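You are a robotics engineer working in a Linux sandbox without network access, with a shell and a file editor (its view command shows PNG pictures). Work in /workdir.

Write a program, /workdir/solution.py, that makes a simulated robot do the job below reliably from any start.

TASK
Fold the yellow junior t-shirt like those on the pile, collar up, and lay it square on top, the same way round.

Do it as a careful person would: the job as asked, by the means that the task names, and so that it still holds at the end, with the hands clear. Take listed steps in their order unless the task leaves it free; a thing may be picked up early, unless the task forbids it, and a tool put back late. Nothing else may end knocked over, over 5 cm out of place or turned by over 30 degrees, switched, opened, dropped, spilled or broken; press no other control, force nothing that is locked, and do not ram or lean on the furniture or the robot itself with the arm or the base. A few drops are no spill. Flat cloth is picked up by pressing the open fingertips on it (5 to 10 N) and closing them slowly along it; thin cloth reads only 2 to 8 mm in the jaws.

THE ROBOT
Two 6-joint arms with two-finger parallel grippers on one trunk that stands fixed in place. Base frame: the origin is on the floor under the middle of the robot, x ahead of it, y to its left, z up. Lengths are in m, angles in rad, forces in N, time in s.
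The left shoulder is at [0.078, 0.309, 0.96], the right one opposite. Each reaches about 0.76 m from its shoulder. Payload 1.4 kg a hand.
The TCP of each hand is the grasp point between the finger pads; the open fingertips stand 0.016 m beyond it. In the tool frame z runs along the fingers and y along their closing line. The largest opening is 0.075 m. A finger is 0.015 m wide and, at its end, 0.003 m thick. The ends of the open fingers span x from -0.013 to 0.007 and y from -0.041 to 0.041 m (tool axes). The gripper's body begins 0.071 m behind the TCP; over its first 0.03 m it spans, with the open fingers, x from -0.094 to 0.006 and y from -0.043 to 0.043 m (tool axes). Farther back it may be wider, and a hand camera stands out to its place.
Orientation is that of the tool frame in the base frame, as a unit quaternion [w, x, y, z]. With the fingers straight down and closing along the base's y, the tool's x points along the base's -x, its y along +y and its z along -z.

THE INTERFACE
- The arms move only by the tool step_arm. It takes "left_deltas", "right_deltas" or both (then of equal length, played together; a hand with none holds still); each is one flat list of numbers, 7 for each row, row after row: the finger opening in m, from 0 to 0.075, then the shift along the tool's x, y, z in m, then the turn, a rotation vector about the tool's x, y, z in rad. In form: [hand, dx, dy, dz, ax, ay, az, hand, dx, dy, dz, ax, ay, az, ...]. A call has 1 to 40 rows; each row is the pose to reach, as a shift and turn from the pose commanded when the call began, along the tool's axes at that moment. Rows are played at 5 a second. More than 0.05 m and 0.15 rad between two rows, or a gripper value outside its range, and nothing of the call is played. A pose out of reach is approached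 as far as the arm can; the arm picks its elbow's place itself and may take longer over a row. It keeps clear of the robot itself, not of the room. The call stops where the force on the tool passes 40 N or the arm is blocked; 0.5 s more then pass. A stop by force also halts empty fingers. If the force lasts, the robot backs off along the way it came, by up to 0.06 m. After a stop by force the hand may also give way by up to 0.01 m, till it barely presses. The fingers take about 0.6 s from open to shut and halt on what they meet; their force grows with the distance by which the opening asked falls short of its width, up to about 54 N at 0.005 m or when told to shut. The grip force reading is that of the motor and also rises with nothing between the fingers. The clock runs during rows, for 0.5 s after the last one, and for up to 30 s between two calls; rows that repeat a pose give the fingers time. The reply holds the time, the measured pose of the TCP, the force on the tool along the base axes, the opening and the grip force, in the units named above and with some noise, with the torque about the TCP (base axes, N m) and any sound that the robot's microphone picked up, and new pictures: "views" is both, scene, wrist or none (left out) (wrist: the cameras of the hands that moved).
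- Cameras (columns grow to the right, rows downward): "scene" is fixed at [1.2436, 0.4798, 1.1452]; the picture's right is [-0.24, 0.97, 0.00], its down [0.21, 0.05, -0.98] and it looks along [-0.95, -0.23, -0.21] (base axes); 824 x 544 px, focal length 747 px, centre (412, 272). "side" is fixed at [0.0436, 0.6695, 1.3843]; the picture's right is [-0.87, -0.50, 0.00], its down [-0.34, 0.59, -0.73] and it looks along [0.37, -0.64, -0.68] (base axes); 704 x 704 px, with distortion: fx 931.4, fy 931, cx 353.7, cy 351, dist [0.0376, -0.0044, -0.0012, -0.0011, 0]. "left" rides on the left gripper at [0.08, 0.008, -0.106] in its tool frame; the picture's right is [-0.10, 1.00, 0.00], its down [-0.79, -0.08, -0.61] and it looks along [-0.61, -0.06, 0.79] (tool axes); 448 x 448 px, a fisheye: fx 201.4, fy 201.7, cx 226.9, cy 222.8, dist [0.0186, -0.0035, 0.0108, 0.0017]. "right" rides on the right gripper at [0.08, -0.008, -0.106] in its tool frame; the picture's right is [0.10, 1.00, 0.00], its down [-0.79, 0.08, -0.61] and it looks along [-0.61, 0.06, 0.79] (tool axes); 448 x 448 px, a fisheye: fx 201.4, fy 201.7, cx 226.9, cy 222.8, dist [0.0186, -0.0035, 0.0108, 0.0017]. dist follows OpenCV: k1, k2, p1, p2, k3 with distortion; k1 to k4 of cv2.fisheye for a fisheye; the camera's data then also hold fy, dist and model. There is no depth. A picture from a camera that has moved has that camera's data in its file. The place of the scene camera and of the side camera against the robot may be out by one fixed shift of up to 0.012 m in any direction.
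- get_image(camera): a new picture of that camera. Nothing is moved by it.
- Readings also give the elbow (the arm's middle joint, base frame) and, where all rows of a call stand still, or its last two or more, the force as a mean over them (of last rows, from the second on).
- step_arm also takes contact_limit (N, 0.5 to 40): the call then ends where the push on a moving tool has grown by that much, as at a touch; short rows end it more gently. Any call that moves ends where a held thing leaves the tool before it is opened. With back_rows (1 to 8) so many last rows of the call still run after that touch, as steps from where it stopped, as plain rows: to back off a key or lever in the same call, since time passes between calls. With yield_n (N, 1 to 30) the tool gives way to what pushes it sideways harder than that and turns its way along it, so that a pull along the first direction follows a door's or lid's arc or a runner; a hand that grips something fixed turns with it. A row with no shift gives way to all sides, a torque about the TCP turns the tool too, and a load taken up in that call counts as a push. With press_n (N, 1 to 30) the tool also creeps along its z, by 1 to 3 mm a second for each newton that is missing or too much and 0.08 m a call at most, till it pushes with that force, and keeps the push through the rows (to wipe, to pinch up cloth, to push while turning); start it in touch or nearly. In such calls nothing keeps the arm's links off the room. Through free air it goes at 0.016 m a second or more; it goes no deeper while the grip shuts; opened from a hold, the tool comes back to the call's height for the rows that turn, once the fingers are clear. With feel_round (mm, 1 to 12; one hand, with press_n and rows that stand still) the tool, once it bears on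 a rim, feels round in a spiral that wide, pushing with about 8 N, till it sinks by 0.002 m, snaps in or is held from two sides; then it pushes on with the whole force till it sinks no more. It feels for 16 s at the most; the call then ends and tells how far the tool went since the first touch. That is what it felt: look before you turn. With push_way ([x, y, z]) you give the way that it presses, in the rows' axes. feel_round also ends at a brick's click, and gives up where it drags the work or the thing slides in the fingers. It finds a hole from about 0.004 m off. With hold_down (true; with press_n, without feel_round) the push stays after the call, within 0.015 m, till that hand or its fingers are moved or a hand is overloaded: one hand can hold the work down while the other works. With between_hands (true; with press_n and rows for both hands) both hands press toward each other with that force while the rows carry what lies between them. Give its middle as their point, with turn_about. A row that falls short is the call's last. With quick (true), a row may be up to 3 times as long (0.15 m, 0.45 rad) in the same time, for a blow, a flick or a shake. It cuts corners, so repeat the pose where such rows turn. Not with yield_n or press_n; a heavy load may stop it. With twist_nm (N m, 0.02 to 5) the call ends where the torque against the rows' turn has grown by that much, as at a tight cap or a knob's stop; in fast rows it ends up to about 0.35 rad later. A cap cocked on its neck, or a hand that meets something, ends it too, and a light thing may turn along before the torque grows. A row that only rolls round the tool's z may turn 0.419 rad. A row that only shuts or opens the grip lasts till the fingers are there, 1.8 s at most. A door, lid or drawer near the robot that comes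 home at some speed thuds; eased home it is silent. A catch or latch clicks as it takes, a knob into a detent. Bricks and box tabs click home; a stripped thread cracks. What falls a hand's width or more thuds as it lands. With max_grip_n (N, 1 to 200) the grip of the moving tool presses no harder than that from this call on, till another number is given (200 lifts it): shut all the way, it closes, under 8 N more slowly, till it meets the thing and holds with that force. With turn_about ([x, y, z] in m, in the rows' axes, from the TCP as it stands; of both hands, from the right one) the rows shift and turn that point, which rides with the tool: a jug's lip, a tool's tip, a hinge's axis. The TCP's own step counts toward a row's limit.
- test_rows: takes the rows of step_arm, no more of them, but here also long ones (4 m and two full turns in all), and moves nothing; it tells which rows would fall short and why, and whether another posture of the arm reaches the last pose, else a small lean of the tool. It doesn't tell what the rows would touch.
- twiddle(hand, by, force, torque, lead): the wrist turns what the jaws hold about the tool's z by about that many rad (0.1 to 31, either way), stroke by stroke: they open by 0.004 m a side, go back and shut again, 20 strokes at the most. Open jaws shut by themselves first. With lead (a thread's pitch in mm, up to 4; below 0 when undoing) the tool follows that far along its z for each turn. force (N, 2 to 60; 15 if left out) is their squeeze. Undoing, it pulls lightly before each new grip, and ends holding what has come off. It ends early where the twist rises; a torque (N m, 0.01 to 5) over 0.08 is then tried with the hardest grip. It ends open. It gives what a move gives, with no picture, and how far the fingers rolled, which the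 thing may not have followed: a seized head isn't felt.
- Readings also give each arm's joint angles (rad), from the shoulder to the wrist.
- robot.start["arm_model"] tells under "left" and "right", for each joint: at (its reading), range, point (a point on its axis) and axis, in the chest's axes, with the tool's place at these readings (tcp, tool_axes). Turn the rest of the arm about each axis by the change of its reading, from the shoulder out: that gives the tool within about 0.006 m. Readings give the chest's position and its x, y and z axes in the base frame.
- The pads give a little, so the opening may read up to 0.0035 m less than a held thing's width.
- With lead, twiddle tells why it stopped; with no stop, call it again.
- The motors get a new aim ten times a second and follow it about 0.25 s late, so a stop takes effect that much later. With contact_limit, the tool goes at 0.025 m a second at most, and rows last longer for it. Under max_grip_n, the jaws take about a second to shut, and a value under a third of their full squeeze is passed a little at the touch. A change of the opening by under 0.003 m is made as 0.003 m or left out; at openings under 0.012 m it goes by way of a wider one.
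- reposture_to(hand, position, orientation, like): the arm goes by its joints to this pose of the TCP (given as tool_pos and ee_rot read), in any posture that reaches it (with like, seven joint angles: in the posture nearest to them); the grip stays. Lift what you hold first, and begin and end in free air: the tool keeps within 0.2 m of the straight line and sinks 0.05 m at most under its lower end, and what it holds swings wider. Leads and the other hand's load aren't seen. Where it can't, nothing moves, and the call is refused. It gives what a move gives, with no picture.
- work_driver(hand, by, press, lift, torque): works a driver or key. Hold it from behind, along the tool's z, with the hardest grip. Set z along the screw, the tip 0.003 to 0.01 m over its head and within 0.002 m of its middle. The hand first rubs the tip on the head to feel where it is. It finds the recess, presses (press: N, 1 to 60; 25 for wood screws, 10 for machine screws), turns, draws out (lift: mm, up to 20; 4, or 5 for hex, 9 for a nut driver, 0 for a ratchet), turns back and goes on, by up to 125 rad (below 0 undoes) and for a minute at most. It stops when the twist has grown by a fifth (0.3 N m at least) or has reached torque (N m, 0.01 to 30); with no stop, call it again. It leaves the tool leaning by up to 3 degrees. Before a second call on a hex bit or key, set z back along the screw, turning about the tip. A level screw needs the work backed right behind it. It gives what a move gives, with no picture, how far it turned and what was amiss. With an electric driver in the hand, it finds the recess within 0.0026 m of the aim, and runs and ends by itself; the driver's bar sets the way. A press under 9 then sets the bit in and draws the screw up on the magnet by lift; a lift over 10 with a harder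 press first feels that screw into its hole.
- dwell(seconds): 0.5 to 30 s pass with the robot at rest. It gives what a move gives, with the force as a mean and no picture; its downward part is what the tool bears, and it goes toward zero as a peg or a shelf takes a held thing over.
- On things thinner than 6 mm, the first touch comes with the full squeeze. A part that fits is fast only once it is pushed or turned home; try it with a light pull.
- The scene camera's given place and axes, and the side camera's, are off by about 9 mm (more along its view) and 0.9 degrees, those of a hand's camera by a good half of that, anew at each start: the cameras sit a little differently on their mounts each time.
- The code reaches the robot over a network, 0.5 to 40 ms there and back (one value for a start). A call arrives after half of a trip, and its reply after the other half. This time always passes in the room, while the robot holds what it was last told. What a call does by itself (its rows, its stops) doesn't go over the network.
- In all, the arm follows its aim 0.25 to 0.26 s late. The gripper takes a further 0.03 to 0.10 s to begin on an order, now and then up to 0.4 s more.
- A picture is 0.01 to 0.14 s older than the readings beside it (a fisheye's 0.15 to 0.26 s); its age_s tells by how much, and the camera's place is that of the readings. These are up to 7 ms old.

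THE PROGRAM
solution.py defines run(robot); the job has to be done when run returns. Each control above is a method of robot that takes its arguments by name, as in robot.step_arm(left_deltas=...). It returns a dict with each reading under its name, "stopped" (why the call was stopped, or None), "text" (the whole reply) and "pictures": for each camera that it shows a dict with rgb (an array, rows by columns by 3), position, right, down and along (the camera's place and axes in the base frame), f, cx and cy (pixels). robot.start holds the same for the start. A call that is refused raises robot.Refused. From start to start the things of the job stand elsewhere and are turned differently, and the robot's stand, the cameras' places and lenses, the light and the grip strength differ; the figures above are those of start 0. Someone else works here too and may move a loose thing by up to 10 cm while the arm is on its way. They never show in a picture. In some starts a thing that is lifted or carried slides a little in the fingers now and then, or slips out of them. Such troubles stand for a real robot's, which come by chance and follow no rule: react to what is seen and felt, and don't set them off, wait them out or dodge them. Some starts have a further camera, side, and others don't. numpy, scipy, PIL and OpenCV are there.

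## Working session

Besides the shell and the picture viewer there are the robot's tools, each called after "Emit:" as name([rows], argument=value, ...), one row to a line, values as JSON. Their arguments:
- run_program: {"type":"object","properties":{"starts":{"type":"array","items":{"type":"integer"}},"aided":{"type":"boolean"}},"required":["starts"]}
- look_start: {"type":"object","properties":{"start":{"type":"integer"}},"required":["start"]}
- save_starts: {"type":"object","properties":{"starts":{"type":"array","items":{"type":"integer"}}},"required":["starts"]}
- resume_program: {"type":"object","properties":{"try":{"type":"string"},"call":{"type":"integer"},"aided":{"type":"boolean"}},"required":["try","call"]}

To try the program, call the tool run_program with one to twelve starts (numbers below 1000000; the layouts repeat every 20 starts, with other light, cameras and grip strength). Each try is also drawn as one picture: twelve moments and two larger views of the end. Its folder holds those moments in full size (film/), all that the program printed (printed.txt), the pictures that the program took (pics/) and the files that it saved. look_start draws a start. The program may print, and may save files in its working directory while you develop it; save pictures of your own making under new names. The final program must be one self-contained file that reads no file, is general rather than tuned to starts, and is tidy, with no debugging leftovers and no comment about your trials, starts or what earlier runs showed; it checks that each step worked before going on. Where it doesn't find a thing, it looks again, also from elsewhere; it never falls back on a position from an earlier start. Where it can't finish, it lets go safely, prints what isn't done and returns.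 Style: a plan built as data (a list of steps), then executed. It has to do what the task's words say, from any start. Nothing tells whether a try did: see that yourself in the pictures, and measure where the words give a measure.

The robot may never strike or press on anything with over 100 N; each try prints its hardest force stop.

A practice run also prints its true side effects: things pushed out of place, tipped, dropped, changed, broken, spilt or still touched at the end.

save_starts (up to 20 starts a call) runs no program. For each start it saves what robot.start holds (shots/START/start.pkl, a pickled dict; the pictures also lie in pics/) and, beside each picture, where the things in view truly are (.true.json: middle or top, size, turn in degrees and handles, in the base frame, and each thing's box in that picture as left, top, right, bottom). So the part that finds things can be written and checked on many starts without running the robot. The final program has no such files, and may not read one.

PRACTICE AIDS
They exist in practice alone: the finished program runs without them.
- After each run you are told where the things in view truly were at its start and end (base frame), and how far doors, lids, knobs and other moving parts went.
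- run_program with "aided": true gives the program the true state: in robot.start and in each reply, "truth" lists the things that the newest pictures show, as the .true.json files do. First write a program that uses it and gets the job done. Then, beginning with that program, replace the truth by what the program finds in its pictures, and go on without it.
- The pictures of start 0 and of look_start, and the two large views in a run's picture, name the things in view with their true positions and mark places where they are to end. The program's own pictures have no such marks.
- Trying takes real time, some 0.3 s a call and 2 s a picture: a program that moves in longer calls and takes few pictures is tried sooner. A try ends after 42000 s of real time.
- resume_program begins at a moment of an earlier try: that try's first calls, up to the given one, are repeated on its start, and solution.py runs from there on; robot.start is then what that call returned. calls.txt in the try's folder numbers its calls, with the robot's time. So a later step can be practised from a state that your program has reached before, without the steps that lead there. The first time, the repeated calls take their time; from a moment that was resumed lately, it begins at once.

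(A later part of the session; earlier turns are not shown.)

```bash
cd /workdir; cat src/d_find.py src/e_push.py; cat dev/devrun.py
```

```text
# ---------------------------------------------------------------- finding things

def disc(radius):
    return np.hypot(*np.mgrid[-radius:radius + 1, -radius:radius + 1]) < radius + 0.5


class Plot:
    """A square grid on the table, for pictures from above."""

    def __init__(self, middle, reach, cell):
        self.middle, self.cell = at(middle, 0), cell
        steps = np.arange(-reach, reach + cell / 2, cell)
        self.points = self.middle + np.stack(np.meshgrid(steps, steps, [0.0], indexing="ij"), -1)[:, :, 0]

    def seen(self, views, images, z):
        """Each view's image on the level z; not a number where that view is blocked."""
        points = self.points + z * UP
        return np.array([np.where(view.sample(view.clear, points) > 0.99, view.sample(image, points), np.nan)
                         for view, image in zip(views, images)])

    def cloth(self, views, z):
        """The cells on the level z that look yellow from everywhere."""
        seen = self.seen(views, [view.yellow for view in views], z)
        return (seen > 0.5).any(0) & ~(seen <= 0.5).any(0)


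class Outline:
    """The convex outline of points on the table."""

    def __init__(self, points):
        self.edges = ConvexHull(np.asarray(points)[:, :2]).equations

    def depth(self, points):
        """How far points lie inside; below zero, outside."""
        return -(points[..., :2] @ self.edges[:, :2].T + self.edges[:, 2]).max(-1)


def find_table(views, pile):
    """The table top: the rectangle round the area about the shirts that looks smooth from all sides."""
    plot = Plot(pile, 1.0, 0.005)
    logs = plot.seen(views, [np.log(view.rgb.mean(-1) + 8) for view in views], TABLE)
    slopes = np.sort(np.hypot(*np.gradient(ndimage.gaussian_filter(logs, (0, 1, 1), truncate=2), axis=(1, 2))), 0)
    slope = np.take_along_axis(slopes, np.isfinite(slopes).sum(0)[None] // 2 % len(views), 0)[0]
    near, ahead = length(plot.points - plot.middle) < 0.45, plot.points[..., 0] > 0.17
    labels, _ = ndimage.label(ndimage.binary_opening(ahead & (slope < 3 * np.nanpercentile(slope[near], 20)), disc(6)))
    top = labels == np.bincount(labels[near & (labels > 0)]).argmax()
    top |= plot.cloth(views, TABLE) & near & ahead & (length(plot.points - plot.middle) < 0.16)
    return Outline(cv2.boxPoints(cv2.minAreaRect(plot.points[top][:, :2].astype(np.float32))))


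def rectangle(place, back, front, half_width):
    """Points round a rectangle about a place, or about many."""
    along, across = combinations([back, (back + front) / 2, front], [-half_width, 0, half_width])
    offsets = np.column_stack([along, across, np.zeros(9)])
    return np.asarray(place.middle)[..., None, :] + offsets @ turn(2, -np.asarray(place.heading))


def pile_points(place):
    return rectangle(place, -HALF[0], *HALF)


Print = namedtuple("Print", "view flag green")  # a view, and the pixels of the flag and of the green under it


def blobs(view, mask, z, least, most):
    """The pixels that show the middles of the mask's patches whose area on the level z fits."""
    labels, count = ndimage.label(mask)
    rim = ndimage.binary_dilation(~view.clear, iterations=3)
    for label, box in enumerate(ndimage.find_objects(labels), 1):
        rows, columns = np.array(np.nonzero(labels[box] == label)) + [[box[0].start], [box[1].start]]
        if len(rows) >= 6 and not rim[rows, columns].any():
            pixels = np.column_stack([columns, rows])
            points = view.ground(pixels, z)
            areas = abs(np.cross(view.ground(pixels + [1, 0], z) - points, view.ground(pixels + [0, 1], z) - points)[:, 2])
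            if least < areas.sum() < most:
                yield view.pixels(areas @ points / areas.sum())


def prints(views, z, near, within):
    """Every sight of the shirts' print near a spot, taken to lie on the level z."""
    found = []
    for view in views:
        green = ndimage.binary_fill_holes(ndimage.binary_closing(view.green))
        greens = list(blobs(view, green, z, 0.0011, 0.0035))
        for flag in blobs(view, view.red, z, 0.0002, 0.0016):
            point = view.ground(flag, z)
            found += [Print(view, flag, spot) for spot in greens
                      if 0.046 < length(point - view.ground(spot, z)) < 0.07 and length(point - at(near, z)) < within]
    return found


def place_of(sights, z):
    """Where a folded shirt lies, from sights of its print; near sights count most."""
    flags, greens = (np.array([sight.view.ground(sight[part], z) for sight in sights]) for part in (1, 2))
    weights = np.linalg.norm(flags - [sight.view.position for sight in sights], axis=1) ** -4.0
    flag, green = (np.average(points, axis=0, weights=weights) for points in (flags, greens))
    heading = bearing(flag - green) - bearing(FLAG - GREEN)
    return Place(at(flag - turn(2, heading) @ FLAG, 0), wrap(heading))


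def agreeing(sights, z):
    """The largest group of sights that show the print at one place."""
    flags = np.array([sight.view.ground(sight.flag, z) for sight in sights]).reshape(-1, 3)
    close = np.linalg.norm(flags[:, None] - flags, axis=-1) < 0.045
    return [sight for sight, member in zip(sights, max(close, key=sum, default=[])) if member]


def rim(plot, cloth, step=0.002):
    """Evenly spaced points round the largest patch, anticlockwise, as complex numbers."""
    cells = max(cv2.findContours(cloth.astype(np.uint8), cv2.RETR_EXTERNAL, cv2.CHAIN_APPROX_NONE)[0], key=len)[:, 0]
    points = ndimage.gaussian_filter1d(plot.points[cells[:, 1], cells[:, 0]] @ [1, 1j, 0], 1, mode="wrap")
    points = np.r_[points, points[0]]
    way = np.r_[0, np.cumsum(abs(np.diff(points)))]
    return np.interp(np.arange(0, way[-1], step), way, points)


def flat(number):
    """The point or direction on the table that a complex number stands for."""
    return np.stack([number.real, number.imag, 0 * number.real], -1)


def right_angles(points, step=0.002):
    """Where a rim makes a clean right angle: the corner, the ways of its long and short leg, and the misfit."""
    found = []
    for points, left in ((points, 1j), (points[::-1], -1j)):
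        offsets = np.arange(-32, 20)
        ideal = np.where(offsets < 0, 1, left) * offsets * step
        parts = points[(np.arange(len(points))[:, None] + offsets) % len(points)]
        ways = np.exp(1j * np.angle(parts @ (ideal - ideal.mean()).conj()))
        corners = parts.mean(1) - ways * ideal.mean()
        misfits = np.sqrt((abs(parts - corners[:, None] - ways[:, None] * ideal) ** 2).mean(1))
        best = (misfits == ndimage.minimum_filter1d(misfits, 21, mode="wrap")) & (misfits < 0.003)
        found += zip(corners[best], -ways[best], left * ways[best], misfits[best])
    return found


class Shape:
    """The loose shirt as seen from above."""

    def __init__(self, views, plot, table, pile):
        self.plot, self.table = plot, table
        room = (table.depth(plot.points) > -0.06) & (Outline(pile_points(pile)).depth(plot.points) < -0.012)
        labels, _ = ndimage.label(ndimage.binary_opening(plot.cloth(views, TABLE + 0.004) & room, disc(round(0.004 / plot.cell))))
        self.cloth = ndimage.binary_fill_holes(labels == 1 + np.bincount(labels.ravel(), minlength=2)[1:].argmax())
        self.area = self.cloth.sum() * plot.cell ** 2
        if self.area < 0.01:
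            raise Setback("the loose shirt is not in sight")
        self.sights = ndimage.binary_dilation(self.cloth, iterations=25) & (
            plot.seen(views, [view.yellow for view in views], TABLE + 0.004) > 0.5)
        self.rim = rim(plot, self.cloth)
        self.middle = plot.points[self.cloth].mean(0)

    def cuff(self):
        """A corner that lies flat and looks square from most sides, and the ways of its long and short edge."""
        found = [angle for sight in self.sights if (sight & self.cloth).sum() > 700
                 for angle in right_angles(rim(self.plot, sight)) if abs(angle[0] - self.rim).min() < 0.018]
        if not found:
            return None
        corners, longs, shorts, misfits = map(np.array, zip(*found))
        votes = ((abs(corners[:, None] - corners) < 0.02) & (abs(longs[:, None] - longs) < 0.3)
                 & (abs(shorts[:, None] - shorts) < 0.3)) / (1 + (misfits / 0.0012) ** 2)
        return [flat(np.average(part, weights=max(votes, key=sum))) for part in (corners, longs, shorts)]

    def end(self, heading):
        """The left and the right corner of the end that points against this heading."""
        points = flat(self.rim)
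        along = points @ unit(heading)
        points = points[along < along.min() + 0.14]
        return [points[(points @ unit(heading + side * 0.75 * np.pi)).argmax()] for side in (1, -1)]

    def around(self, place):
        """The rim as seen from a place: ahead and to the left, as complex numbers."""
        return (self.rim - place.middle @ [1, 1j, 0]) * np.exp(-1j * place.heading)

    def squared(self, place):
        """The place, turned square to the shirt's straight edges behind it."""
        points = self.around(place)
        slants = np.angle((np.roll(points, 15) - np.roll(points, -15)) ** 4) / 4
        edges = (points.real < -0.06) & (abs(slants) < 0.3) & (self.table.depth(flat(self.rim)) > 0.015)
        return Place(place.middle, place.heading + (np.median(slants[edges]) if edges.any() else 0))

    def span(self, place, band):
        """How far the shirt reaches back and ahead along a band through a place."""
        points = self.around(place)
        points = points[abs(points.imag) < band].real
        return (points.min(), points.max()) if len(points) else (0.0, 0.0)

    def covers(self, place, back, front, half_width):
        """The share that the shirt covers of a rectangle about a place, as far as that is on the table."""
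        inside = Outline(rectangle(place, back, front, half_width)).depth(self.plot.points) > 0
        return self.cloth[inside & (self.table.depth(self.plot.points) > 0.015)].mean()

    def outermost(self, heading):
        points = flat(self.rim)
        return points[(points @ unit(heading)).argmax()]

    def farthest(self, point):
        points = flat(self.rim)
        return points[length(points - point).argmax()]
# ---------------------------------------------------------------- pushing the pile back

# A fingertip pushes on a face (0: toward the collar, then on round to the left), so far to the left
# of the pile's point of balance, over that distance.
Stroke = namedtuple("Stroke", "face side distance")
BALANCE = -0.008  # that point, from the pile's middle toward the collar
DEPTHS, SIDES_OF_FACE = HALF[[0, 1, 0, 1]] + [BALANCE, 0, -BALANCE, 0], np.array([0.054, 0.064, 0.054, 0.064])
GYRATION = 0.0061  # square of the radius at which the table's friction acts on the pile


def pushed(place, stroke, share=1.0):
    """Where a stroke, or a share of it, leaves the pile."""
    distance = share * stroke.distance
    swing = -distance * stroke.side / GYRATION
    way, heading = place.heading + stroke.face * np.pi / 2 + swing / 2, place.heading + swing
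    chord = (distance * np.sinc(swing / 2 / np.pi))[..., None] * unit(way)
    return Place(place.middle + chord + BALANCE * (unit(place.heading) - unit(heading)), heading)


def contact(place, stroke):
    """Where the fingertip is when it touches the pile, and which way it pushes."""
    way = place.heading + stroke.face * np.pi / 2
    offset = stroke.side[..., None] * unit(way + np.pi / 2) - DEPTHS[stroke.face][..., None] * unit(way)
    return place.middle + BALANCE * unit(place.heading) + offset, way


def misplacement(place, goal):
    return length(place.middle - goal.middle), abs(wrap(place.heading - goal.heading))


class Pusher:
    """Plans strokes on the pile's lowest shirt that take the pile to a goal."""

    # Without and with the folded shirt riding on it: the pile's top, the force that slides it, how near its goal
    # it should end, and how far from the arm's base it can be pushed, by the angle between push and arm.
    ANGLES = rad([0, 45, 60, 75, 90, 105, 120, 150, 180])
    BARE = PILE_TOP + 0.003, 2.0, 0.03, [0.74, 0.72, 0.68, 0.68, 0.655, 0.605, 0.515, 0.455, 0.415]
    LADEN = PILE_TOP + 0.04, 2.4, 0.022, [0.73, 0.71, 0.66, 0.62, 0.57, 0.49, 0.47, 0.40, 0.38]
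    CELL, CELLS = np.array([0.02, 0.02, rad(10)]), np.array([35, 41, 29])  # the grid of places round the goal
    HOPELESS = 8.0
    # The corners of the closed fingertips, and the rest of the hand: fingers, body, rail, camera and wrist.
    FINGERTIPS = np.column_stack(combinations([-0.005, 0.01], [-0.004, 0.004], [0.0]))
    HAND = np.array([(x, side * y, -z) for side in (-1, 1) for x, y, z in [
        *((x, 0.006, z) for z in (0.025, 0.045, 0.065, 0.087) for x in (0.01, -0.01 - 0.93 * z)),
        (0.01, 0.043, 0.087), (-0.091, 0.043, 0.087), (-0.037, 0.068, 0.116), (-0.105, 0, 0.116),
        (0.075, 0.02, 0.1), (0.105, 0.02, 0.125), (-0.041, 0.04, 0.18)]])

    def __init__(self, arms, table, goal, load, obstacle=None):
        """Work out, for a grid of places, the cost of getting to the goal from each."""
        self.arms, self.table, self.goal, self.obstacle = arms, table, goal, obstacle
        self.top, self.force, self.tolerance, self.reach = load
        self.failed = []  # where strokes began that came to grief
        x, y, swing = combinations(*((np.arange(n) - n // 2) * cell for n, cell in zip(self.CELLS, self.CELL)))
        places = Place(goal.middle + np.column_stack([x, y, 0 * x]), goal.heading + swing)
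        usable = np.nonzero((table.depth(places.middle) > 0.08) & (abs(places.middle[:, 0] - 0.5) < 0.26))[0]
        moves = []
        for stroke in map(Stroke._make, zip(*self.strokes(7, [0.02, 0.04, 0.065, 0.095]))):
            costs = self.cost(select(places, usable), stroke).min(0)
            starts = usable[np.isfinite(costs)]
            moves.append((starts.astype(np.int32), costs[np.isfinite(costs)].astype(np.float32),
                          self.cells(pushed(select(places, starts), stroke))))
        values = self.untidiness(places)
        for _ in range(14):
            self.values = ndimage.gaussian_filter(values.reshape(self.CELLS), 0.4)
            for starts, costs, ends in moves:
                values[starts] = np.minimum(values[starts], costs + self.lookup(ends))

    @staticmethod
    def strokes(sides, distances):
        """Strokes that keep well away from the pile's corners."""
        face, side, distance = combinations(np.arange(4), np.linspace(-1, 1, sides), distances)
        strokes = Stroke(face, side * SIDES_OF_FACE[face], distance)
        return select(strokes, abs(pushed(Place(0, 0), strokes).heading) < 0.85)

    def cells(self, places):
        offsets = np.column_stack([(places.middle - self.goal.middle)[:, :2], wrap(places.heading - self.goal.heading)])
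        return (offsets / self.CELL + self.CELLS // 2).T.astype(np.float32)

    def lookup(self, cells):
        return ndimage.map_coordinates(self.values, cells, order=1, cval=self.HOPELESS)

    def untidiness(self, place):
        """The cost of leaving the pile at a place."""
        away, askew = misplacement(place, self.goal)
        error = (away ** 2 + (0.12 * askew) ** 2) / self.tolerance ** 2
        return np.minimum(0.2 * error + 0.1 * error ** 2, self.HOPELESS)

    def remaining(self, places):
        """The cost of getting to the goal from each place."""
        return np.minimum(self.untidiness(places), self.lookup(self.cells(places)))

    def cost(self, place, stroke):
        """The cost of strokes for each hand."""
        margins, trespass = 1.0, 0.0
        for share in (0, 1):
            now = pushed(place, stroke, share)
            tip, way = contact(now, stroke)
            offsets = tip - [[at(self.arms[hand].base, 0)] for hand in HANDS]
            for margin in (self.table.depth(now.middle) - 0.08, self.table.depth(tip - 0.03 * unit(way)),
                           tip[:, 0] - 0.24 - 0.1 * np.maximum(0, np.cos(way)),
                           np.interp(abs(wrap(way - bearing(offsets))), self.ANGLES, self.reach) - length(offsets)):
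                margins = np.minimum(margins, margin)
            if self.obstacle:
                points = np.concatenate([pile_points(now)[..., [0, 2, 6, 8], :], (tip - 0.03 * unit(way))[:, None]], 1)
                trespass += np.maximum(0, self.obstacle.depth(points).max(1) + 0.01)
        return np.where(margins < 0, np.inf,
                        0.13 + 10 * stroke.distance ** 2 + 6 * np.maximum(0, 0.02 - margins) + 10 * trespass)

    def next_stroke(self, place):
        """The best stroke, with its hand and path; None if the pile is best left where it is."""
        strokes = self.strokes(19, np.arange(0.018, 0.1, 0.011))
        totals = self.cost(place, strokes) + self.remaining(pushed(place, strokes))
        for tip in self.failed:
            totals += length(contact(place, strokes)[0] - tip) < 0.04
        for side, index in zip(*np.unravel_index(np.argsort(totals, axis=None)[:150], totals.shape)):
            if totals[side, index] < self.untidiness(place):
                path = self.path(HANDS[side], place, select(strokes, index))
                if path is not None:
                    return HANDS[side], select(strokes, index), path
        return None

    def postures(self, hand, tip, way):
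        """Postures, with their costs, in which the closed fingertips alone touch the pile, and only its lowest shirt."""
        arm = self.arms[hand]
        heading = bearing(tip - arm.base)
        yaw, tilt, lean = combinations(rad(np.arange(-110, 111, 10)), rad([13, 20, 28, 36, 44]), rad(np.arange(-10, 51, 10)))
        frames = spin(-tilt[:, None] * unit(way + np.pi / 2)) @ downward(heading + yaw, lean, heading)
        ends, body = (points @ frames.transpose(0, 2, 1) for points in (self.FINGERTIPS, self.HAND))
        leading = ends[np.arange(len(ends)), (ends @ unit(way)).argmax(1)]
        lowest = ends[..., 2].min(1)
        q, _ = solved = arm.solve(tip - np.column_stack([leading[:, :2], lowest]), frames)
        freedom = np.minimum(arm.freedom(*solved, arm.pose(q).tip, frames), 2.8 - q[:, 2])
        heights = body[..., 2] - lowest[:, None]
        behind = np.minimum(*((leading[:, None] - body) @ unit(way + error) for error in (-0.2, 0.2)))
        clearance = np.minimum(np.maximum(TABLE + heights - self.top - 0.01, behind - 0.2 * heights), heights - 0.008).min(1)
        fault = 40 * np.maximum(0, 0.08 - freedom) + 300 * np.maximum(0, np.maximum(-clearance, leading[:, 2] - lowest - 0.009))
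        steepness = 0.6 * np.maximum(0, 0.45 - (behind / heights)[:, self.HAND[:, 2] == -0.025].min(1))
        return q, fault + 0.2 * (1 + frames[:, 2, 2]) + 30 * np.maximum(0, 0.003 - clearance) + steepness

    def path(self, hand, place, stroke):
        """The hand's poses from before a stroke till after it, and the forces it exerts; None if it has none."""
        tips, ways = contact(pushed(place, stroke, np.array([0, 0, 0.25, 0.5, 0.75, 1, 1])), stroke)
        ahead, loaded = np.array([[-0.025, 0, 0.003, 0.003, 0.003, 0.003, -0.02], [0, 0.3, 1, 1, 1, 1, 0]])
        layers = []
        for tip, way in zip(tips + ahead[:, None] * unit(ways) + TABLE * UP, ways):
            q, cost = self.postures(hand, tip, way)
            q, cost = q[cost < 1], cost[cost < 1]
            if not len(q):
                return None
            totals = cost[None] + (layers[-1][2][:, None] + ((q - layers[-1][0][:, None]) ** 2).sum(-1) if layers else 0)
            layers.append((q, totals.argmin(0), totals.min(0)))
        choice, path = layers[-1][2].argmin(), []
        for q, came_from, _ in layers[::-1]:
            path.insert(0, q[choice])
            choice = came_from[choice]
        if abs(np.diff(path, axis=0)).max() < 0.9:
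            return self.arms[hand].pose(np.array(path)), self.force * loaded[:, None] * unit(ways)
        return None
"""dev only: checkpoints and logging around the job"""
import sys,os,glob,pickle,copyreg,time,traceback; sys.path.insert(0,'/workdir/dev')
import main
from main import *
from spy import Spy,log
np.set_printoptions(precision=3,suppress=True,linewidth=200)
def P(p): return '(%.3f %.3f %.0f)'%(*p.middle[:2],np.degrees(wrap(p.heading)))
def truth(job):
    T=job.motion.robot.truth or []
    sh=[t for t in T if t['name'].startswith('yellow')]; pl=sorted([t for t in T if t['name'].startswith('folded')],key=lambda t:-t['centre'][2])
    return (sh[0] if sh else None),(Place(at(pl[0]['centre'],0),rad(pl[0]['yaw']+90)) if pl else None)
class Pk(pickle.Pickler):
    def __init__(s,f,keep): super().__init__(f); s.keep=keep
    def reducer_override(s,o):
        if isinstance(o,Spy): return (type(None),())
        if isinstance(o,View) and not any(o is k for k in s.keep): return (copyreg._reconstructor,(View,object,None),{k:v for k,v in o.__dict__.items() if k not in('rgb','clear','yellow','red','green')})
        return NotImplemented
def key(r): return '%.1f_%.3f_%.3f'%(r['clock'],r['left_tool_pos'][0],r['right_tool_pos'][1])
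def save(job,tag,extra=None,keep=8):
    r=job.motion.reply; job.motion.reply={k:v for k,v in r.items() if k!='pictures'}
    with open(f'ck_{tag}_{key(r)}.pkl','wb') as f: Pk(f,job.calibration.views[-keep:]).dump((job,extra,job.motion.robot.n,job.motion.robot.truth))
    job.motion.reply=r; log(f'== CK {tag} call {job.motion.robot.n} t={r["clock"]}')
def start(robot):
    spy=Spy(robot)
    if robot.start['clock']==0: return Job(spy),None
    s=os.getcwd().split('_start')[1]; c=[]
    for f in glob.glob(f'/workdir/runs/*_start{s}/ck_*.pkl'):
        t,x,y=map(float,f[:-4].split('_')[-3:]); c.append((abs(t-robot.start['clock'])*.002+abs(x-robot.start['left_tool_pos'][0])+abs(y-robot.start['right_tool_pos'][1]),-os.path.getmtime(f),f))
    d,_,f=min(c); job,extra,spy.n,_=pickle.load(open(f,'rb')); log('resumed',f,d)
    job.motion.robot=spy; job.motion.reply=robot.start
    return job,extra
def load(run,tag):
    f=sorted(glob.glob(f'/workdir/runs/{run}/ck_{tag}_*.pkl'),key=os.path.getmtime)[-1]; job,extra,n,T=pickle.load(open(f,'rb'))
    class R: truth=T
    for a in job.arms.values():
        if len(a.errors)==18: a.errors=np.r_[a.errors,0,0,0]; a.nominal_base=a.__dict__.pop('base')
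    job.motion.robot=R; return job,extra
def L(job): return [(*t['centre'][:2],(t['yaw']+270)%360-180) for t in sorted([t for t in job.motion.robot.truth if t['name'].startswith('folded')],key=lambda t:-t['centre'][2])]
def layers(job): return ' '.join('(%.3f %.3f %.0f)'%l for l in L(job))

def brief(job):
    sh,_=truth(job)
    return 'open %.2f hem %s sleeves %s neck %s'%(sh['lies_open'],*[np.array(sh['own_corners'])[k:k+2].tolist() for k in(0,2)],sh['neck'])+' corners %s top %s'%(sh['corners'],sh['top_z']) if sh else '-'
def hook(job,tag):
    if tag=='hang': job.motion.robot.get_image(camera='scene')
    elif tag=='setback': job.motion.robot.get_image(camera='scene'); return
    elif tag=='pushed': log('  pile',P(job.pile),'true',layers(job)); return
    else: log('  truth',brief(job),'pile',P(job.pile),layers(job))
    job.count=getattr(job,'count',0)+1; save(job,tag+(str(job.count) if tag=='hang' else ''),keep=4)
Job.log=Motion.log=staticmethod(log); Job.hook=hook

def steps(job,*names):
    try:
        for n in names: log('>>',n); getattr(job,n)()
        log('>> done')
    except Exception as e:
        log('>> FAILED',repr(e),traceback.format_exc()[-600:])
    import resource; log('mem',resource.getrusage(0).ru_maxrss//1024,'cpu',round(time.process_time()))
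def number(): return int(os.getcwd().split('_start')[1].split('_')[0])

def go(job,first=0):
    job.__dict__.setdefault('failures',0)
    try: execute(job,first); log('>> done')
    except Exception as e: log('>> CRASH',repr(e),traceback.format_exc()[-900:])
    log('  final',brief(job),layers(job))

def snap(m):
    for c in HANDS: m.robot.get_image(camera=c)
def closeups():
    take,lg=Job.take,Motion.let_go
    def take2(s,*a,**k): take(s,*a,**k); snap(s.motion)
    def let_go(m,hands,*a): snap(m); lg(m,hands,*a); snap(m)
    Job.take=take2; Motion.let_go=let_go

def lay(job,path,film=False,speed=.11,width=.16,lean=20,**kw):
    """from the 'hang' checkpoint of the last fold"""
    m=job.motion; mid=(m.pose('left').tip+m.pose('right').tip)/2; u=unit(job.pile.heading)
    goal=Place(job.pile.middle+((mid-job.pile.middle)@u)*u,job.pile.heading)
    W=[waypoints(Laying(width,lean,PILE_TOP,[p[:3]],(0,0),0),crosswise(Place(goal.middle+(p[3] if len(p)>3 else 0)*u,goal.heading)))[0] for p in path]
    for part in ([[w] for w in W] if film else [W]):
        job.carry(part,speed=speed,exact=True,**kw)
        if film:
            m.robot.get_image(camera='scene')
            log('   at',*[np.round((m.arms[h].pose(m.reached(h)).tip-at(job.pile.middle,PILE_TOP))@turn(2,job.pile.heading-np.pi/2),3) for h in HANDS],*[np.round(np.degrees(np.arcsin(m.pose(h).frame[:,2]@unit(job.pile.heading-np.pi/2)))) for h in HANDS])
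    m.let_go(HANDS,.025); job.middle,job.top_print=job.pile.middle,(np.zeros(3),0.); job.inspect()
def runno(): return int(os.path.basename(os.getcwd()).split('_')[0])
```

```bash
cd /workdir; cat src/c_view.py; cat dev/laid.py dev/t_plan.py dev/build.py
```

```text
# ---------------------------------------------------------------- the hand cameras

class Lens:
    """A hand camera: its fisheye and where it rides on the hand."""

    JAWS = 0.015  # pictures are taken at this opening
    # The outline of the own gripper in the picture.
    GRIPPER = np.array([[200, 187], [250, 187], [264, 214], [305, 258], [318, 295], [345, 315], [347, 358],
                        [305, 380], [310, 448], [150, 448], [155, 382], [116, 358], [114, 318], [140, 292],
                        [150, 258], [188, 215]])

    def __init__(self, picture, hand):
        self.centre, self.focal = np.array([picture["cx"], picture["cy"]]), np.array([picture["f"], picture["fy"]])
        self.distortion = [*picture["dist"][::-1], 1]
        axes = Rotation.from_matrix(np.column_stack([picture[k] for k in ("right", "down", "along")])).as_matrix()
        self.mount = Pose((picture["position"] - hand.tip) @ hand.frame, hand.frame.T @ axes)
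        self.sight = self.rays(np.indices(picture["rgb"].shape[:2])[::-1].transpose(1, 2, 0))
        self.clear = cv2.fillPoly((self.sight[..., 2] > np.cos(1.09)).astype(np.uint8), [self.GRIPPER], 0)

    def bend(self, angle):
        return angle * np.polyval(self.distortion, angle ** 2)

    def rays(self, pixels):
        """Unit rays in the camera's axes."""
        flat = (pixels - self.centre) / self.focal
        seen = length(flat)[..., None] + 1e-12
        angles = np.linspace(0, 1.4, 400)
        angle = np.interp(seen, self.bend(angles), angles)
        return np.concatenate([np.sin(angle) * flat / seen, np.cos(angle)], -1)

    def pixels(self, rays):
        radius = length(rays[..., :2])[..., None] + 1e-12
        angle = np.minimum(np.arctan2(radius, rays[..., 2:]), 1.6)
        return self.bend(angle) * rays[..., :2] / radius * self.focal + self.centre

    def vantages(self, arm, points, over):
        """Postures for a look at the points from above a spot, with the cost of each."""
        shifts = np.arange(-0.15, 0.16, 0.05)
        yaw, tilt, x, y, z = combinations(rad(np.arange(-90, 91, 30)), rad(np.arange(-15, 61, 15)),
                                          shifts, shifts, [1.04, 1.09, 1.14])
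        heading = bearing(over - arm.base)
        places = at(over, 0) + np.column_stack([x, y, z])
        frames = downward(heading + yaw, tilt, heading)
        tips = places - frames @ self.mount.tip
        q, _, freedom = arm.postures(tips, frames)
        pixels = self.pixels((points - places[:, None]) @ frames @ self.mount.frame)
        depth = cv2.distanceTransform(np.pad(self.clear, 1), cv2.DIST_L2, 3)[1:-1, 1:-1]
        shown = np.minimum(1, cv2.remap(depth, pixels.astype(np.float32), None, cv2.INTER_LINEAR) / 20).mean(1)
        fault = 40 * np.maximum(0, 0.15 - freedom) + 100 * np.maximum(0, TRAVEL - tips[:, 2])
        return q, 3 * (1 - shown) + 12 * (x ** 2 + y ** 2) + z - 1 + 0.02 * yaw ** 2 + fault


class View:
    """A picture from a hand camera, with the camera's true place."""

    def __init__(self, hand, lens, rgb, readings, arms):
        self.hand, self.lens, self.rgb, self.q = hand, lens, rgb, readings[hand]
        self.weight = arms[hand].weight(self.q)
        tip, frame = arms[hand].pose(self.q)
        self.position, self.axes = tip + frame @ lens.mount.tip, frame @ lens.mount.frame
        self.clear = self.unobstructed(readings, arms)
        self.yellow, self.red, self.green = self.colours()

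    def pixels(self, points):
        return self.lens.pixels((points - self.position) @ self.axes)

    def sample(self, image, points):
        """The image's values where the points (a grid of them) appear."""
        return cv2.remap(image.astype(np.float32), self.pixels(points).astype(np.float32), None, cv2.INTER_LINEAR)

    def ground(self, pixels, z):
        """The points at height z that the pixels show."""
        rays = self.lens.rays(np.asarray(pixels, float)) @ self.axes.T
        return self.position + rays * (z - self.position[2]) / np.minimum(rays[..., 2:], -1e-3)

    def unobstructed(self, readings, arms):
        """The pixels that show neither the lens's rim nor the robot's arms."""
        clear = self.lens.clear > 0
        other = HANDS[self.hand == "left"]
        for centre, radius in zip(arms[other].balls(readings[other] + arms[other].errors[:6]), Arm.BALLS[:, 4] + 0.025):
            local = (centre - self.position) @ self.axes
            distance = np.linalg.norm(local)
            clear &= self.lens.sight @ local < np.sqrt(max(distance ** 2 - radius ** 2, 0))
        return clear

    def colours(self):
        """Masks of the shirts and of the red and the green of their print, with the colour cast taken out."""
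        rgb = cv2.GaussianBlur(self.rgb, (0, 0), 0.7).astype(np.float32) + 4
        below = self.clear & (self.lens.sight @ self.axes[2] < -0.4)
        pale = below & (rgb.min(-1) > 0.7 * rgb.max(-1))
        grey = np.median(rgb[pale], axis=0) if pale.sum() > 500 else np.full(3, 128.0)
        red, green, blue = np.moveaxis(rgb / grey, -1, 0)
        strongest = np.maximum(red, green)
        limit = np.where(rgb.max(-1) > 250, 0.85, 0.62)
        yellow = self.clear & (strongest > 0.16) & ((blue < limit * strongest) | (red < 0.88 * green))
        holes, _ = ndimage.label(ndimage.binary_fill_holes(yellow) & ~yellow)
        yellow |= (np.bincount(holes.ravel()) < 200)[holes]
        inner = ndimage.binary_erosion(yellow)
        tone = np.log(red / green)
        tone -= np.median(tone[inner & below]) if (inner & below).sum() > 500 else 0.18
        return yellow, inner & (tone > 0.27), inner & (tone < -0.19)

    def landmarks(self):
        """Rays and descriptors of landmarks, and whether each belongs to the room rather than a shirt."""
        grey = cv2.createCLAHE(2, (4, 4)).apply(cv2.cvtColor(self.rgb, cv2.COLOR_RGB2GRAY))
        points, looks = cv2.SIFT_create(700, contrastThreshold=0.02).detectAndCompute(grey, self.clear.astype(np.uint8))
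        pixels = np.array([point.pt for point in points]).reshape(-1, 2) - 0.25
        looks = np.sqrt(looks / looks.sum(1, keepdims=True)) if points else np.zeros((0, 128))
        near_cloth = ndimage.binary_dilation(self.yellow, iterations=8)
        return self.lens.rays(pixels), looks, ~near_cloth[tuple(pixels.astype(int).T[::-1])]


def shared_landmarks(first, second, landmarks):
    """Pairs of rays under which two views see the same landmarks."""
    (rays, looks, _), (other_rays, other_looks, _) = landmarks[first], landmarks[second]
    if min(len(rays), len(other_rays)) < 6:
        return np.zeros((0, 2, 3))
    likeness = looks @ other_looks.T
    index, partner = np.arange(len(likeness)), likeness.argmax(1)
    mutual = likeness.argmax(0)[partner] == index
    best = likeness[index, partner]
    likeness[index, partner] = 0
    pairs = np.stack([rays, other_rays[partner]], 1)
    baseline = second.position - first.position
    miss = (np.cross(baseline, pairs[:, 0] @ first.axes.T) * (pairs[:, 1] @ second.axes.T)).sum(1)
    good = mutual & (1 - best < 0.55 * (1 - likeness.max(1))) & (abs(miss) < 0.16 * length(baseline))
    return pairs[good][:50] if good.sum() >= 6 and length(baseline) > 0.04 else pairs[:0]


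def fingertip_ray(views):
    """The ray to the point between the fingertips, which stay dark in all pictures of one camera."""
    left, top = 186, 170
    lit = np.percentile([view.rgb[top:top + 62, left:left + 80].max(-1) for view in views], 80, axis=0)
    lit = cv2.resize(lit, None, fx=4, fy=4, interpolation=cv2.INTER_CUBIC)
    labels, count = ndimage.label(lit < (np.percentile(lit[-50:], 20) + np.percentile(lit[:100], 25)) / 2)
    if count < 2:
        return None
    ends = []
    for label in np.argsort(np.bincount(labels.ravel())[1:])[-2:] + 1:
        rows, columns = np.nonzero(labels == label)
        ends.append([columns[rows < rows.min() + 16].mean(), rows.min()])
    ends = (np.array(ends) + 0.5) / 4 - 0.5 + [left, top]
    return views[0].lens.rays(ends.mean(0)) if 18 < abs(ends[0, 0] - ends[1, 0]) < 34 else None


class Calibration:
    """Finds the arms' errors from landmarks that several pictures share."""

    EDGE = np.array([0.010, 0.0, 0.0])  # the fingertips' edge that the camera sees, from their middle

    def __init__(self, arms):
        self.arms = arms
        self.views = []
        self.landmarks = {}
        self.links = np.zeros((0, 2), int)
        self.rays = np.zeros((0, 2, 3))
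        self.fingertips = {}
        self.ties = []

    def forget_shirts(self):
        """Drop the landmarks on the shirts, which may have moved since."""
        self.landmarks = {view: [part[marks[2]] for part in marks] for view, marks in self.landmarks.items()}

    def add(self, view):
        self.landmarks[view] = view.landmarks()
        for number, earlier in enumerate(self.views):
            pairs = shared_landmarks(earlier, view, self.landmarks)
            self.rays = np.concatenate([self.rays, pairs])
            self.links = np.concatenate([self.links, np.tile([number, len(self.views)], (len(pairs), 1))])
        self.views.append(view)

    def tie(self, views, pixels, z):
        """Note that these pixels all show one point on the level z."""
        if len(views) > 1:
            self.ties.append(([self.views.index(view) for view in views],
                              np.array([view.lens.rays(pixel) for view, pixel in zip(views, pixels)]), z))

    def cameras(self, errors, views):
        """Places and axes of the cameras under these errors, and how far the fingertips are misread."""
        places, axes, offsets = np.zeros((len(views), 3)), np.zeros((len(views), 3, 3)), np.zeros((len(views), 3))
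        for hand, own in zip(HANDS, errors.reshape(2, -1)):
            index = [i for i, view in enumerate(views) if view.hand == hand]
            if index:
                q, weight = np.array([views[i].q for i in index]), np.array([views[i].weight for i in index])
                mount = views[index[0]].lens.mount
                tip, tool = self.arms[hand].pose(q + own[:6] + own[6:12] * weight)
                places[index] = tip + tool @ (mount.tip + own[15:18]) + own[18:] - self.arms[hand].errors[18:]
                axes[index] = tool @ spin(own[12:15]) @ mount.frame
                offsets[index] = tip + own[18:] - self.arms[hand].pose(q).tip
        return places, axes, offsets

    def misses(self, places, axes):
        """By what angle each pair of rays fails to meet."""
        rays = np.einsum("nkij,nkj->nki", axes[self.links], self.rays)
        normals = np.cross((places[self.links[:, 1]] - places[self.links[:, 0]])[:, None], rays)
        return (normals[:, 0] * rays[:, 1]).sum(1) / np.sqrt((normals ** 2).sum((1, 2)) + 1e-9)

    def tie_misses(self, places, axes):
        """By what angles the rays to each tied point pass it."""
        misses = [np.zeros(0)]
        for index, rays, z in self.ties:
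            rays = np.einsum("nij,nj->ni", axes[index], rays)
            ranges = (z - places[index, 2:]) / rays[:, 2:]
            point = np.average(places[index] + ranges * rays, axis=0, weights=ranges[:, 0] ** -4)
            misses.append((np.cross(rays, point - places[index]) / ranges).ravel())
        return np.concatenate(misses)

    def fingertip_misses(self, errors):
        """By how far each camera's ray to its own fingertips passes them."""
        misses = []
        for hand, own in zip(HANDS, errors.reshape(2, -1)):
            mount, ray = self.fingertips[hand]
            if ray is not None:
                misses.extend(np.cross(spin(own[12:15]) @ mount.frame @ ray, self.EDGE - mount.tip - own[15:18]))
        return np.array(misses)

    def fit(self, tolerances=(0.06, 0.03, 0.015, 0.008, 0.006, 0.005, 0.005)):
        usual, spread = np.tile(Arm.USUAL, 2), np.tile(Arm.SPREAD, 2)
        for hand in HANDS:
            if hand not in self.fingertips:
                views = [view for view in self.views if view.hand == hand]
                self.fingertips[hand] = views[0].lens.mount, fingertip_ray(views)

        def residuals(errors):
            places, axes, offsets = self.cameras(errors, self.views)
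            return np.r_[self.misses(places, axes) / 0.005, self.tie_misses(places, axes) / 0.002,
                         offsets.ravel() / 0.004 / np.sqrt(len(offsets)),
                         self.fingertip_misses(errors) / 0.0007, (errors - usual) / spread]

        errors = np.concatenate([self.arms[hand].errors for hand in HANDS])
        matched = len(self.links)
        tied = matched + sum(rays.size for _, rays, _ in self.ties)
        for tolerance in tolerances:
            now = residuals(errors)
            slopes = np.array([residuals(errors + 1e-4 * step) - now for step in np.diag(spread)]) / 1e-4
            trust = np.ones(len(now))
            trust[:matched] = (1 + (now[:matched] * 0.005 / tolerance) ** 2) ** -2
            trust[matched:tied] = 1 / (1 + abs(now[matched:tied]) * 0.002 / tolerance)
            errors = errors - spread * np.linalg.solve((slopes * trust) @ slopes.T, (slopes * trust) @ now)
        for hand, own in zip(HANDS, errors.reshape(2, -1)):
            self.arms[hand].errors = own
        self.place(self.views)

    def place(self, views):
        errors = np.concatenate([self.arms[hand].errors for hand in HANDS])
        for view, position, axes, _ in zip(views, *self.cameras(errors, views)):
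            view.position, view.axes = position, axes
#!/usr/bin/env python3
"""laid.py MODE size rundirs: top views (collar up) of the half-folded (h), laid (l) state, raw pictures (r); prints sizes against the pile"""
from devrun import *
from geo import sheet
def top(v,place,z,R,n=400):
    a=np.linspace(R,-R,n); g=np.stack(np.meshgrid(a,a,[0.],indexing='ij'),-1)[:,:,0]@turn(2,place.heading).T+at(place.middle,z)
    return v.sample(v.rgb,g).astype('u1'),lambda p:tuple(((R-((np.array(p)[:3]-at(place.middle,0))@turn(2,place.heading))[1::-1])/(2*R)*(n-1)).astype(int).tolist())
def rel(p,pl): return np.round((np.array(p)-at(pl.middle,PILE_TOP))@turn(2,pl.heading)*1e3).astype(int).tolist()
if __name__=='__main__':
  ims=[]; mode=sys.argv[1]
  for run in sys.argv[3:]:
    if '_' not in run: runs=[os.path.basename(d) for d in sorted(glob.glob(f'/workdir/runs/{int(run):03d}_start*'))]
    else: runs=[run]
    for run in runs:
      for k in mode:
        try: job,_=load(run,{'h':'print','l':'laid','r':'laid','L':'laid','R':'laid'}[k])
        except IndexError: continue
        sh,pl=truth(job); V=job.calibration.views[-4:]; V=sorted(V,key=lambda v:length(at(v.position-job.middle,0)))
        if k in'rR':
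            for v in (V if k=='R' else V[-1:]):
                c=v.pixels(at(pl.middle,.8)); ims.append(cv2.resize(cv2.getRectSubPix(v.rgb,(230,230),tuple(map(float,c))),(400,400),interpolation=cv2.INTER_CUBIC))
            continue
        place=Place(job.middle,job.half_site.heading) if k=='h' else pl
        for v in V[:2 if k=='L' else 1]:
            im,px=top(v,place,.755 if k=='h' else .825,.25 if k=='h' else .16)
            if k!='h': cv2.polylines(im,[np.array([px(p) for p in pile_points(pl)[[0,2,8,6]]])],True,(255,0,255),1)
            for p,c in zip(list(sh['own_corners'])+[sh['neck']],[(0,0,0),(0,0,0),(255,0,0),(0,0,255),(255,255,255)]): cv2.circle(im,px(p),3,c,-1)
            for p in sh['corners']: cv2.circle(im,px(p),3,(0,255,255),1)
            cv2.putText(im,run.replace('_start','/'),(5,18),0,.6,(255,255,255),2); ims.append(im)
        if k in 'lL': print(run,'mid',rel(sh['centre'],pl),'size',sh.get('size'),'yaw',sh.get('yaw'),'corners',[rel(p,pl) for p in sh['corners']],'top',sh['top_z'])
  sheet(ims,4,'/workdir/v/s.png',int(sys.argv[2]))
from surv import *
class M(Motion):
    def __init__(s,arms): s.arms=arms; s.aim={h:arms[h].parked for h in HANDS}
P=lambda p:'(%.2f %.2f %d)'%(*p.middle[:2],np.degrees(p.heading))
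import os
def get(s):
    f=f'/tmp/tab{s}.pkl'
    if not os.path.exists(f):
        C,sh,pl=survey(s); pile=Place(at(pl['centre'],0),rad(pl['yaw']+90)); pickle.dump((C.arms,find_table(C.views,pile.middle),pile,sh),open(f,'wb'))
    return pickle.load(open(f,'rb'))
def sim(pu,p):
    L=[]
    for k in range(14):
        r=pu.next_stroke(p)
        if r is None: break
        h,st,_=r; L.append('%s%d:%.2f'%(h[0],st.face,st.distance)); p=pushed(p,st)
    d,an=misplacement(p,pu.goal); return f'{" ".join(L)} left {d:.3f} {np.degrees(an):.0f}',p
if __name__=='__main__':
  for s in map(int,sys.argv[1:]):
    arms,T,pile,sh=get(s); m=M(arms)
    t=time.time(); pu=Pusher(arms,T,pile,Pusher.LADEN); t0=time.time()-t; t=time.time(); A,B,c=folding_sites(m,T,pu); t=time.time()-t
    S1=spreading_site(m,T,[pile],BY_SLEEVES,-.02,.02); S2=spreading_site(m,T,[pile,B],BY_HEM,.08,.19)
    print(f'{s} pile {P(pile)} S1 {P(S1)} S2 {P(S2)} A {P(A)} B {P(B)} cost {c:.2f} {t0:.0f}+{t:.0f}s')
    o,p=sim(Pusher(arms,T,B,Pusher.BARE),pile); print('    out',o,'| back',sim(pu,p)[0],flush=True)
"""join src/*.py into dev/main.py (with dev hooks) and dev/final.py (without)"""
import glob,re
s='\n\n'.join(open(f).read() for f in sorted(glob.glob('/workdir/src/*.py')))
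open('/workdir/dev/main.py','w').write(s.replace("    number = 0\n    while number","    while number"))
s=s.replace('  # DEV\n\n\ndef execute','  # DEV\ndef execute')
s=''.join(l for l in s.splitlines(True) if not re.search(r'# DEV|(self|job)\.(log|hook)\(',l))
s=re.sub(r'(class \w+:\n)\n',r'\1',s)
open('/workdir/dev/final.py','w').write(s)
```

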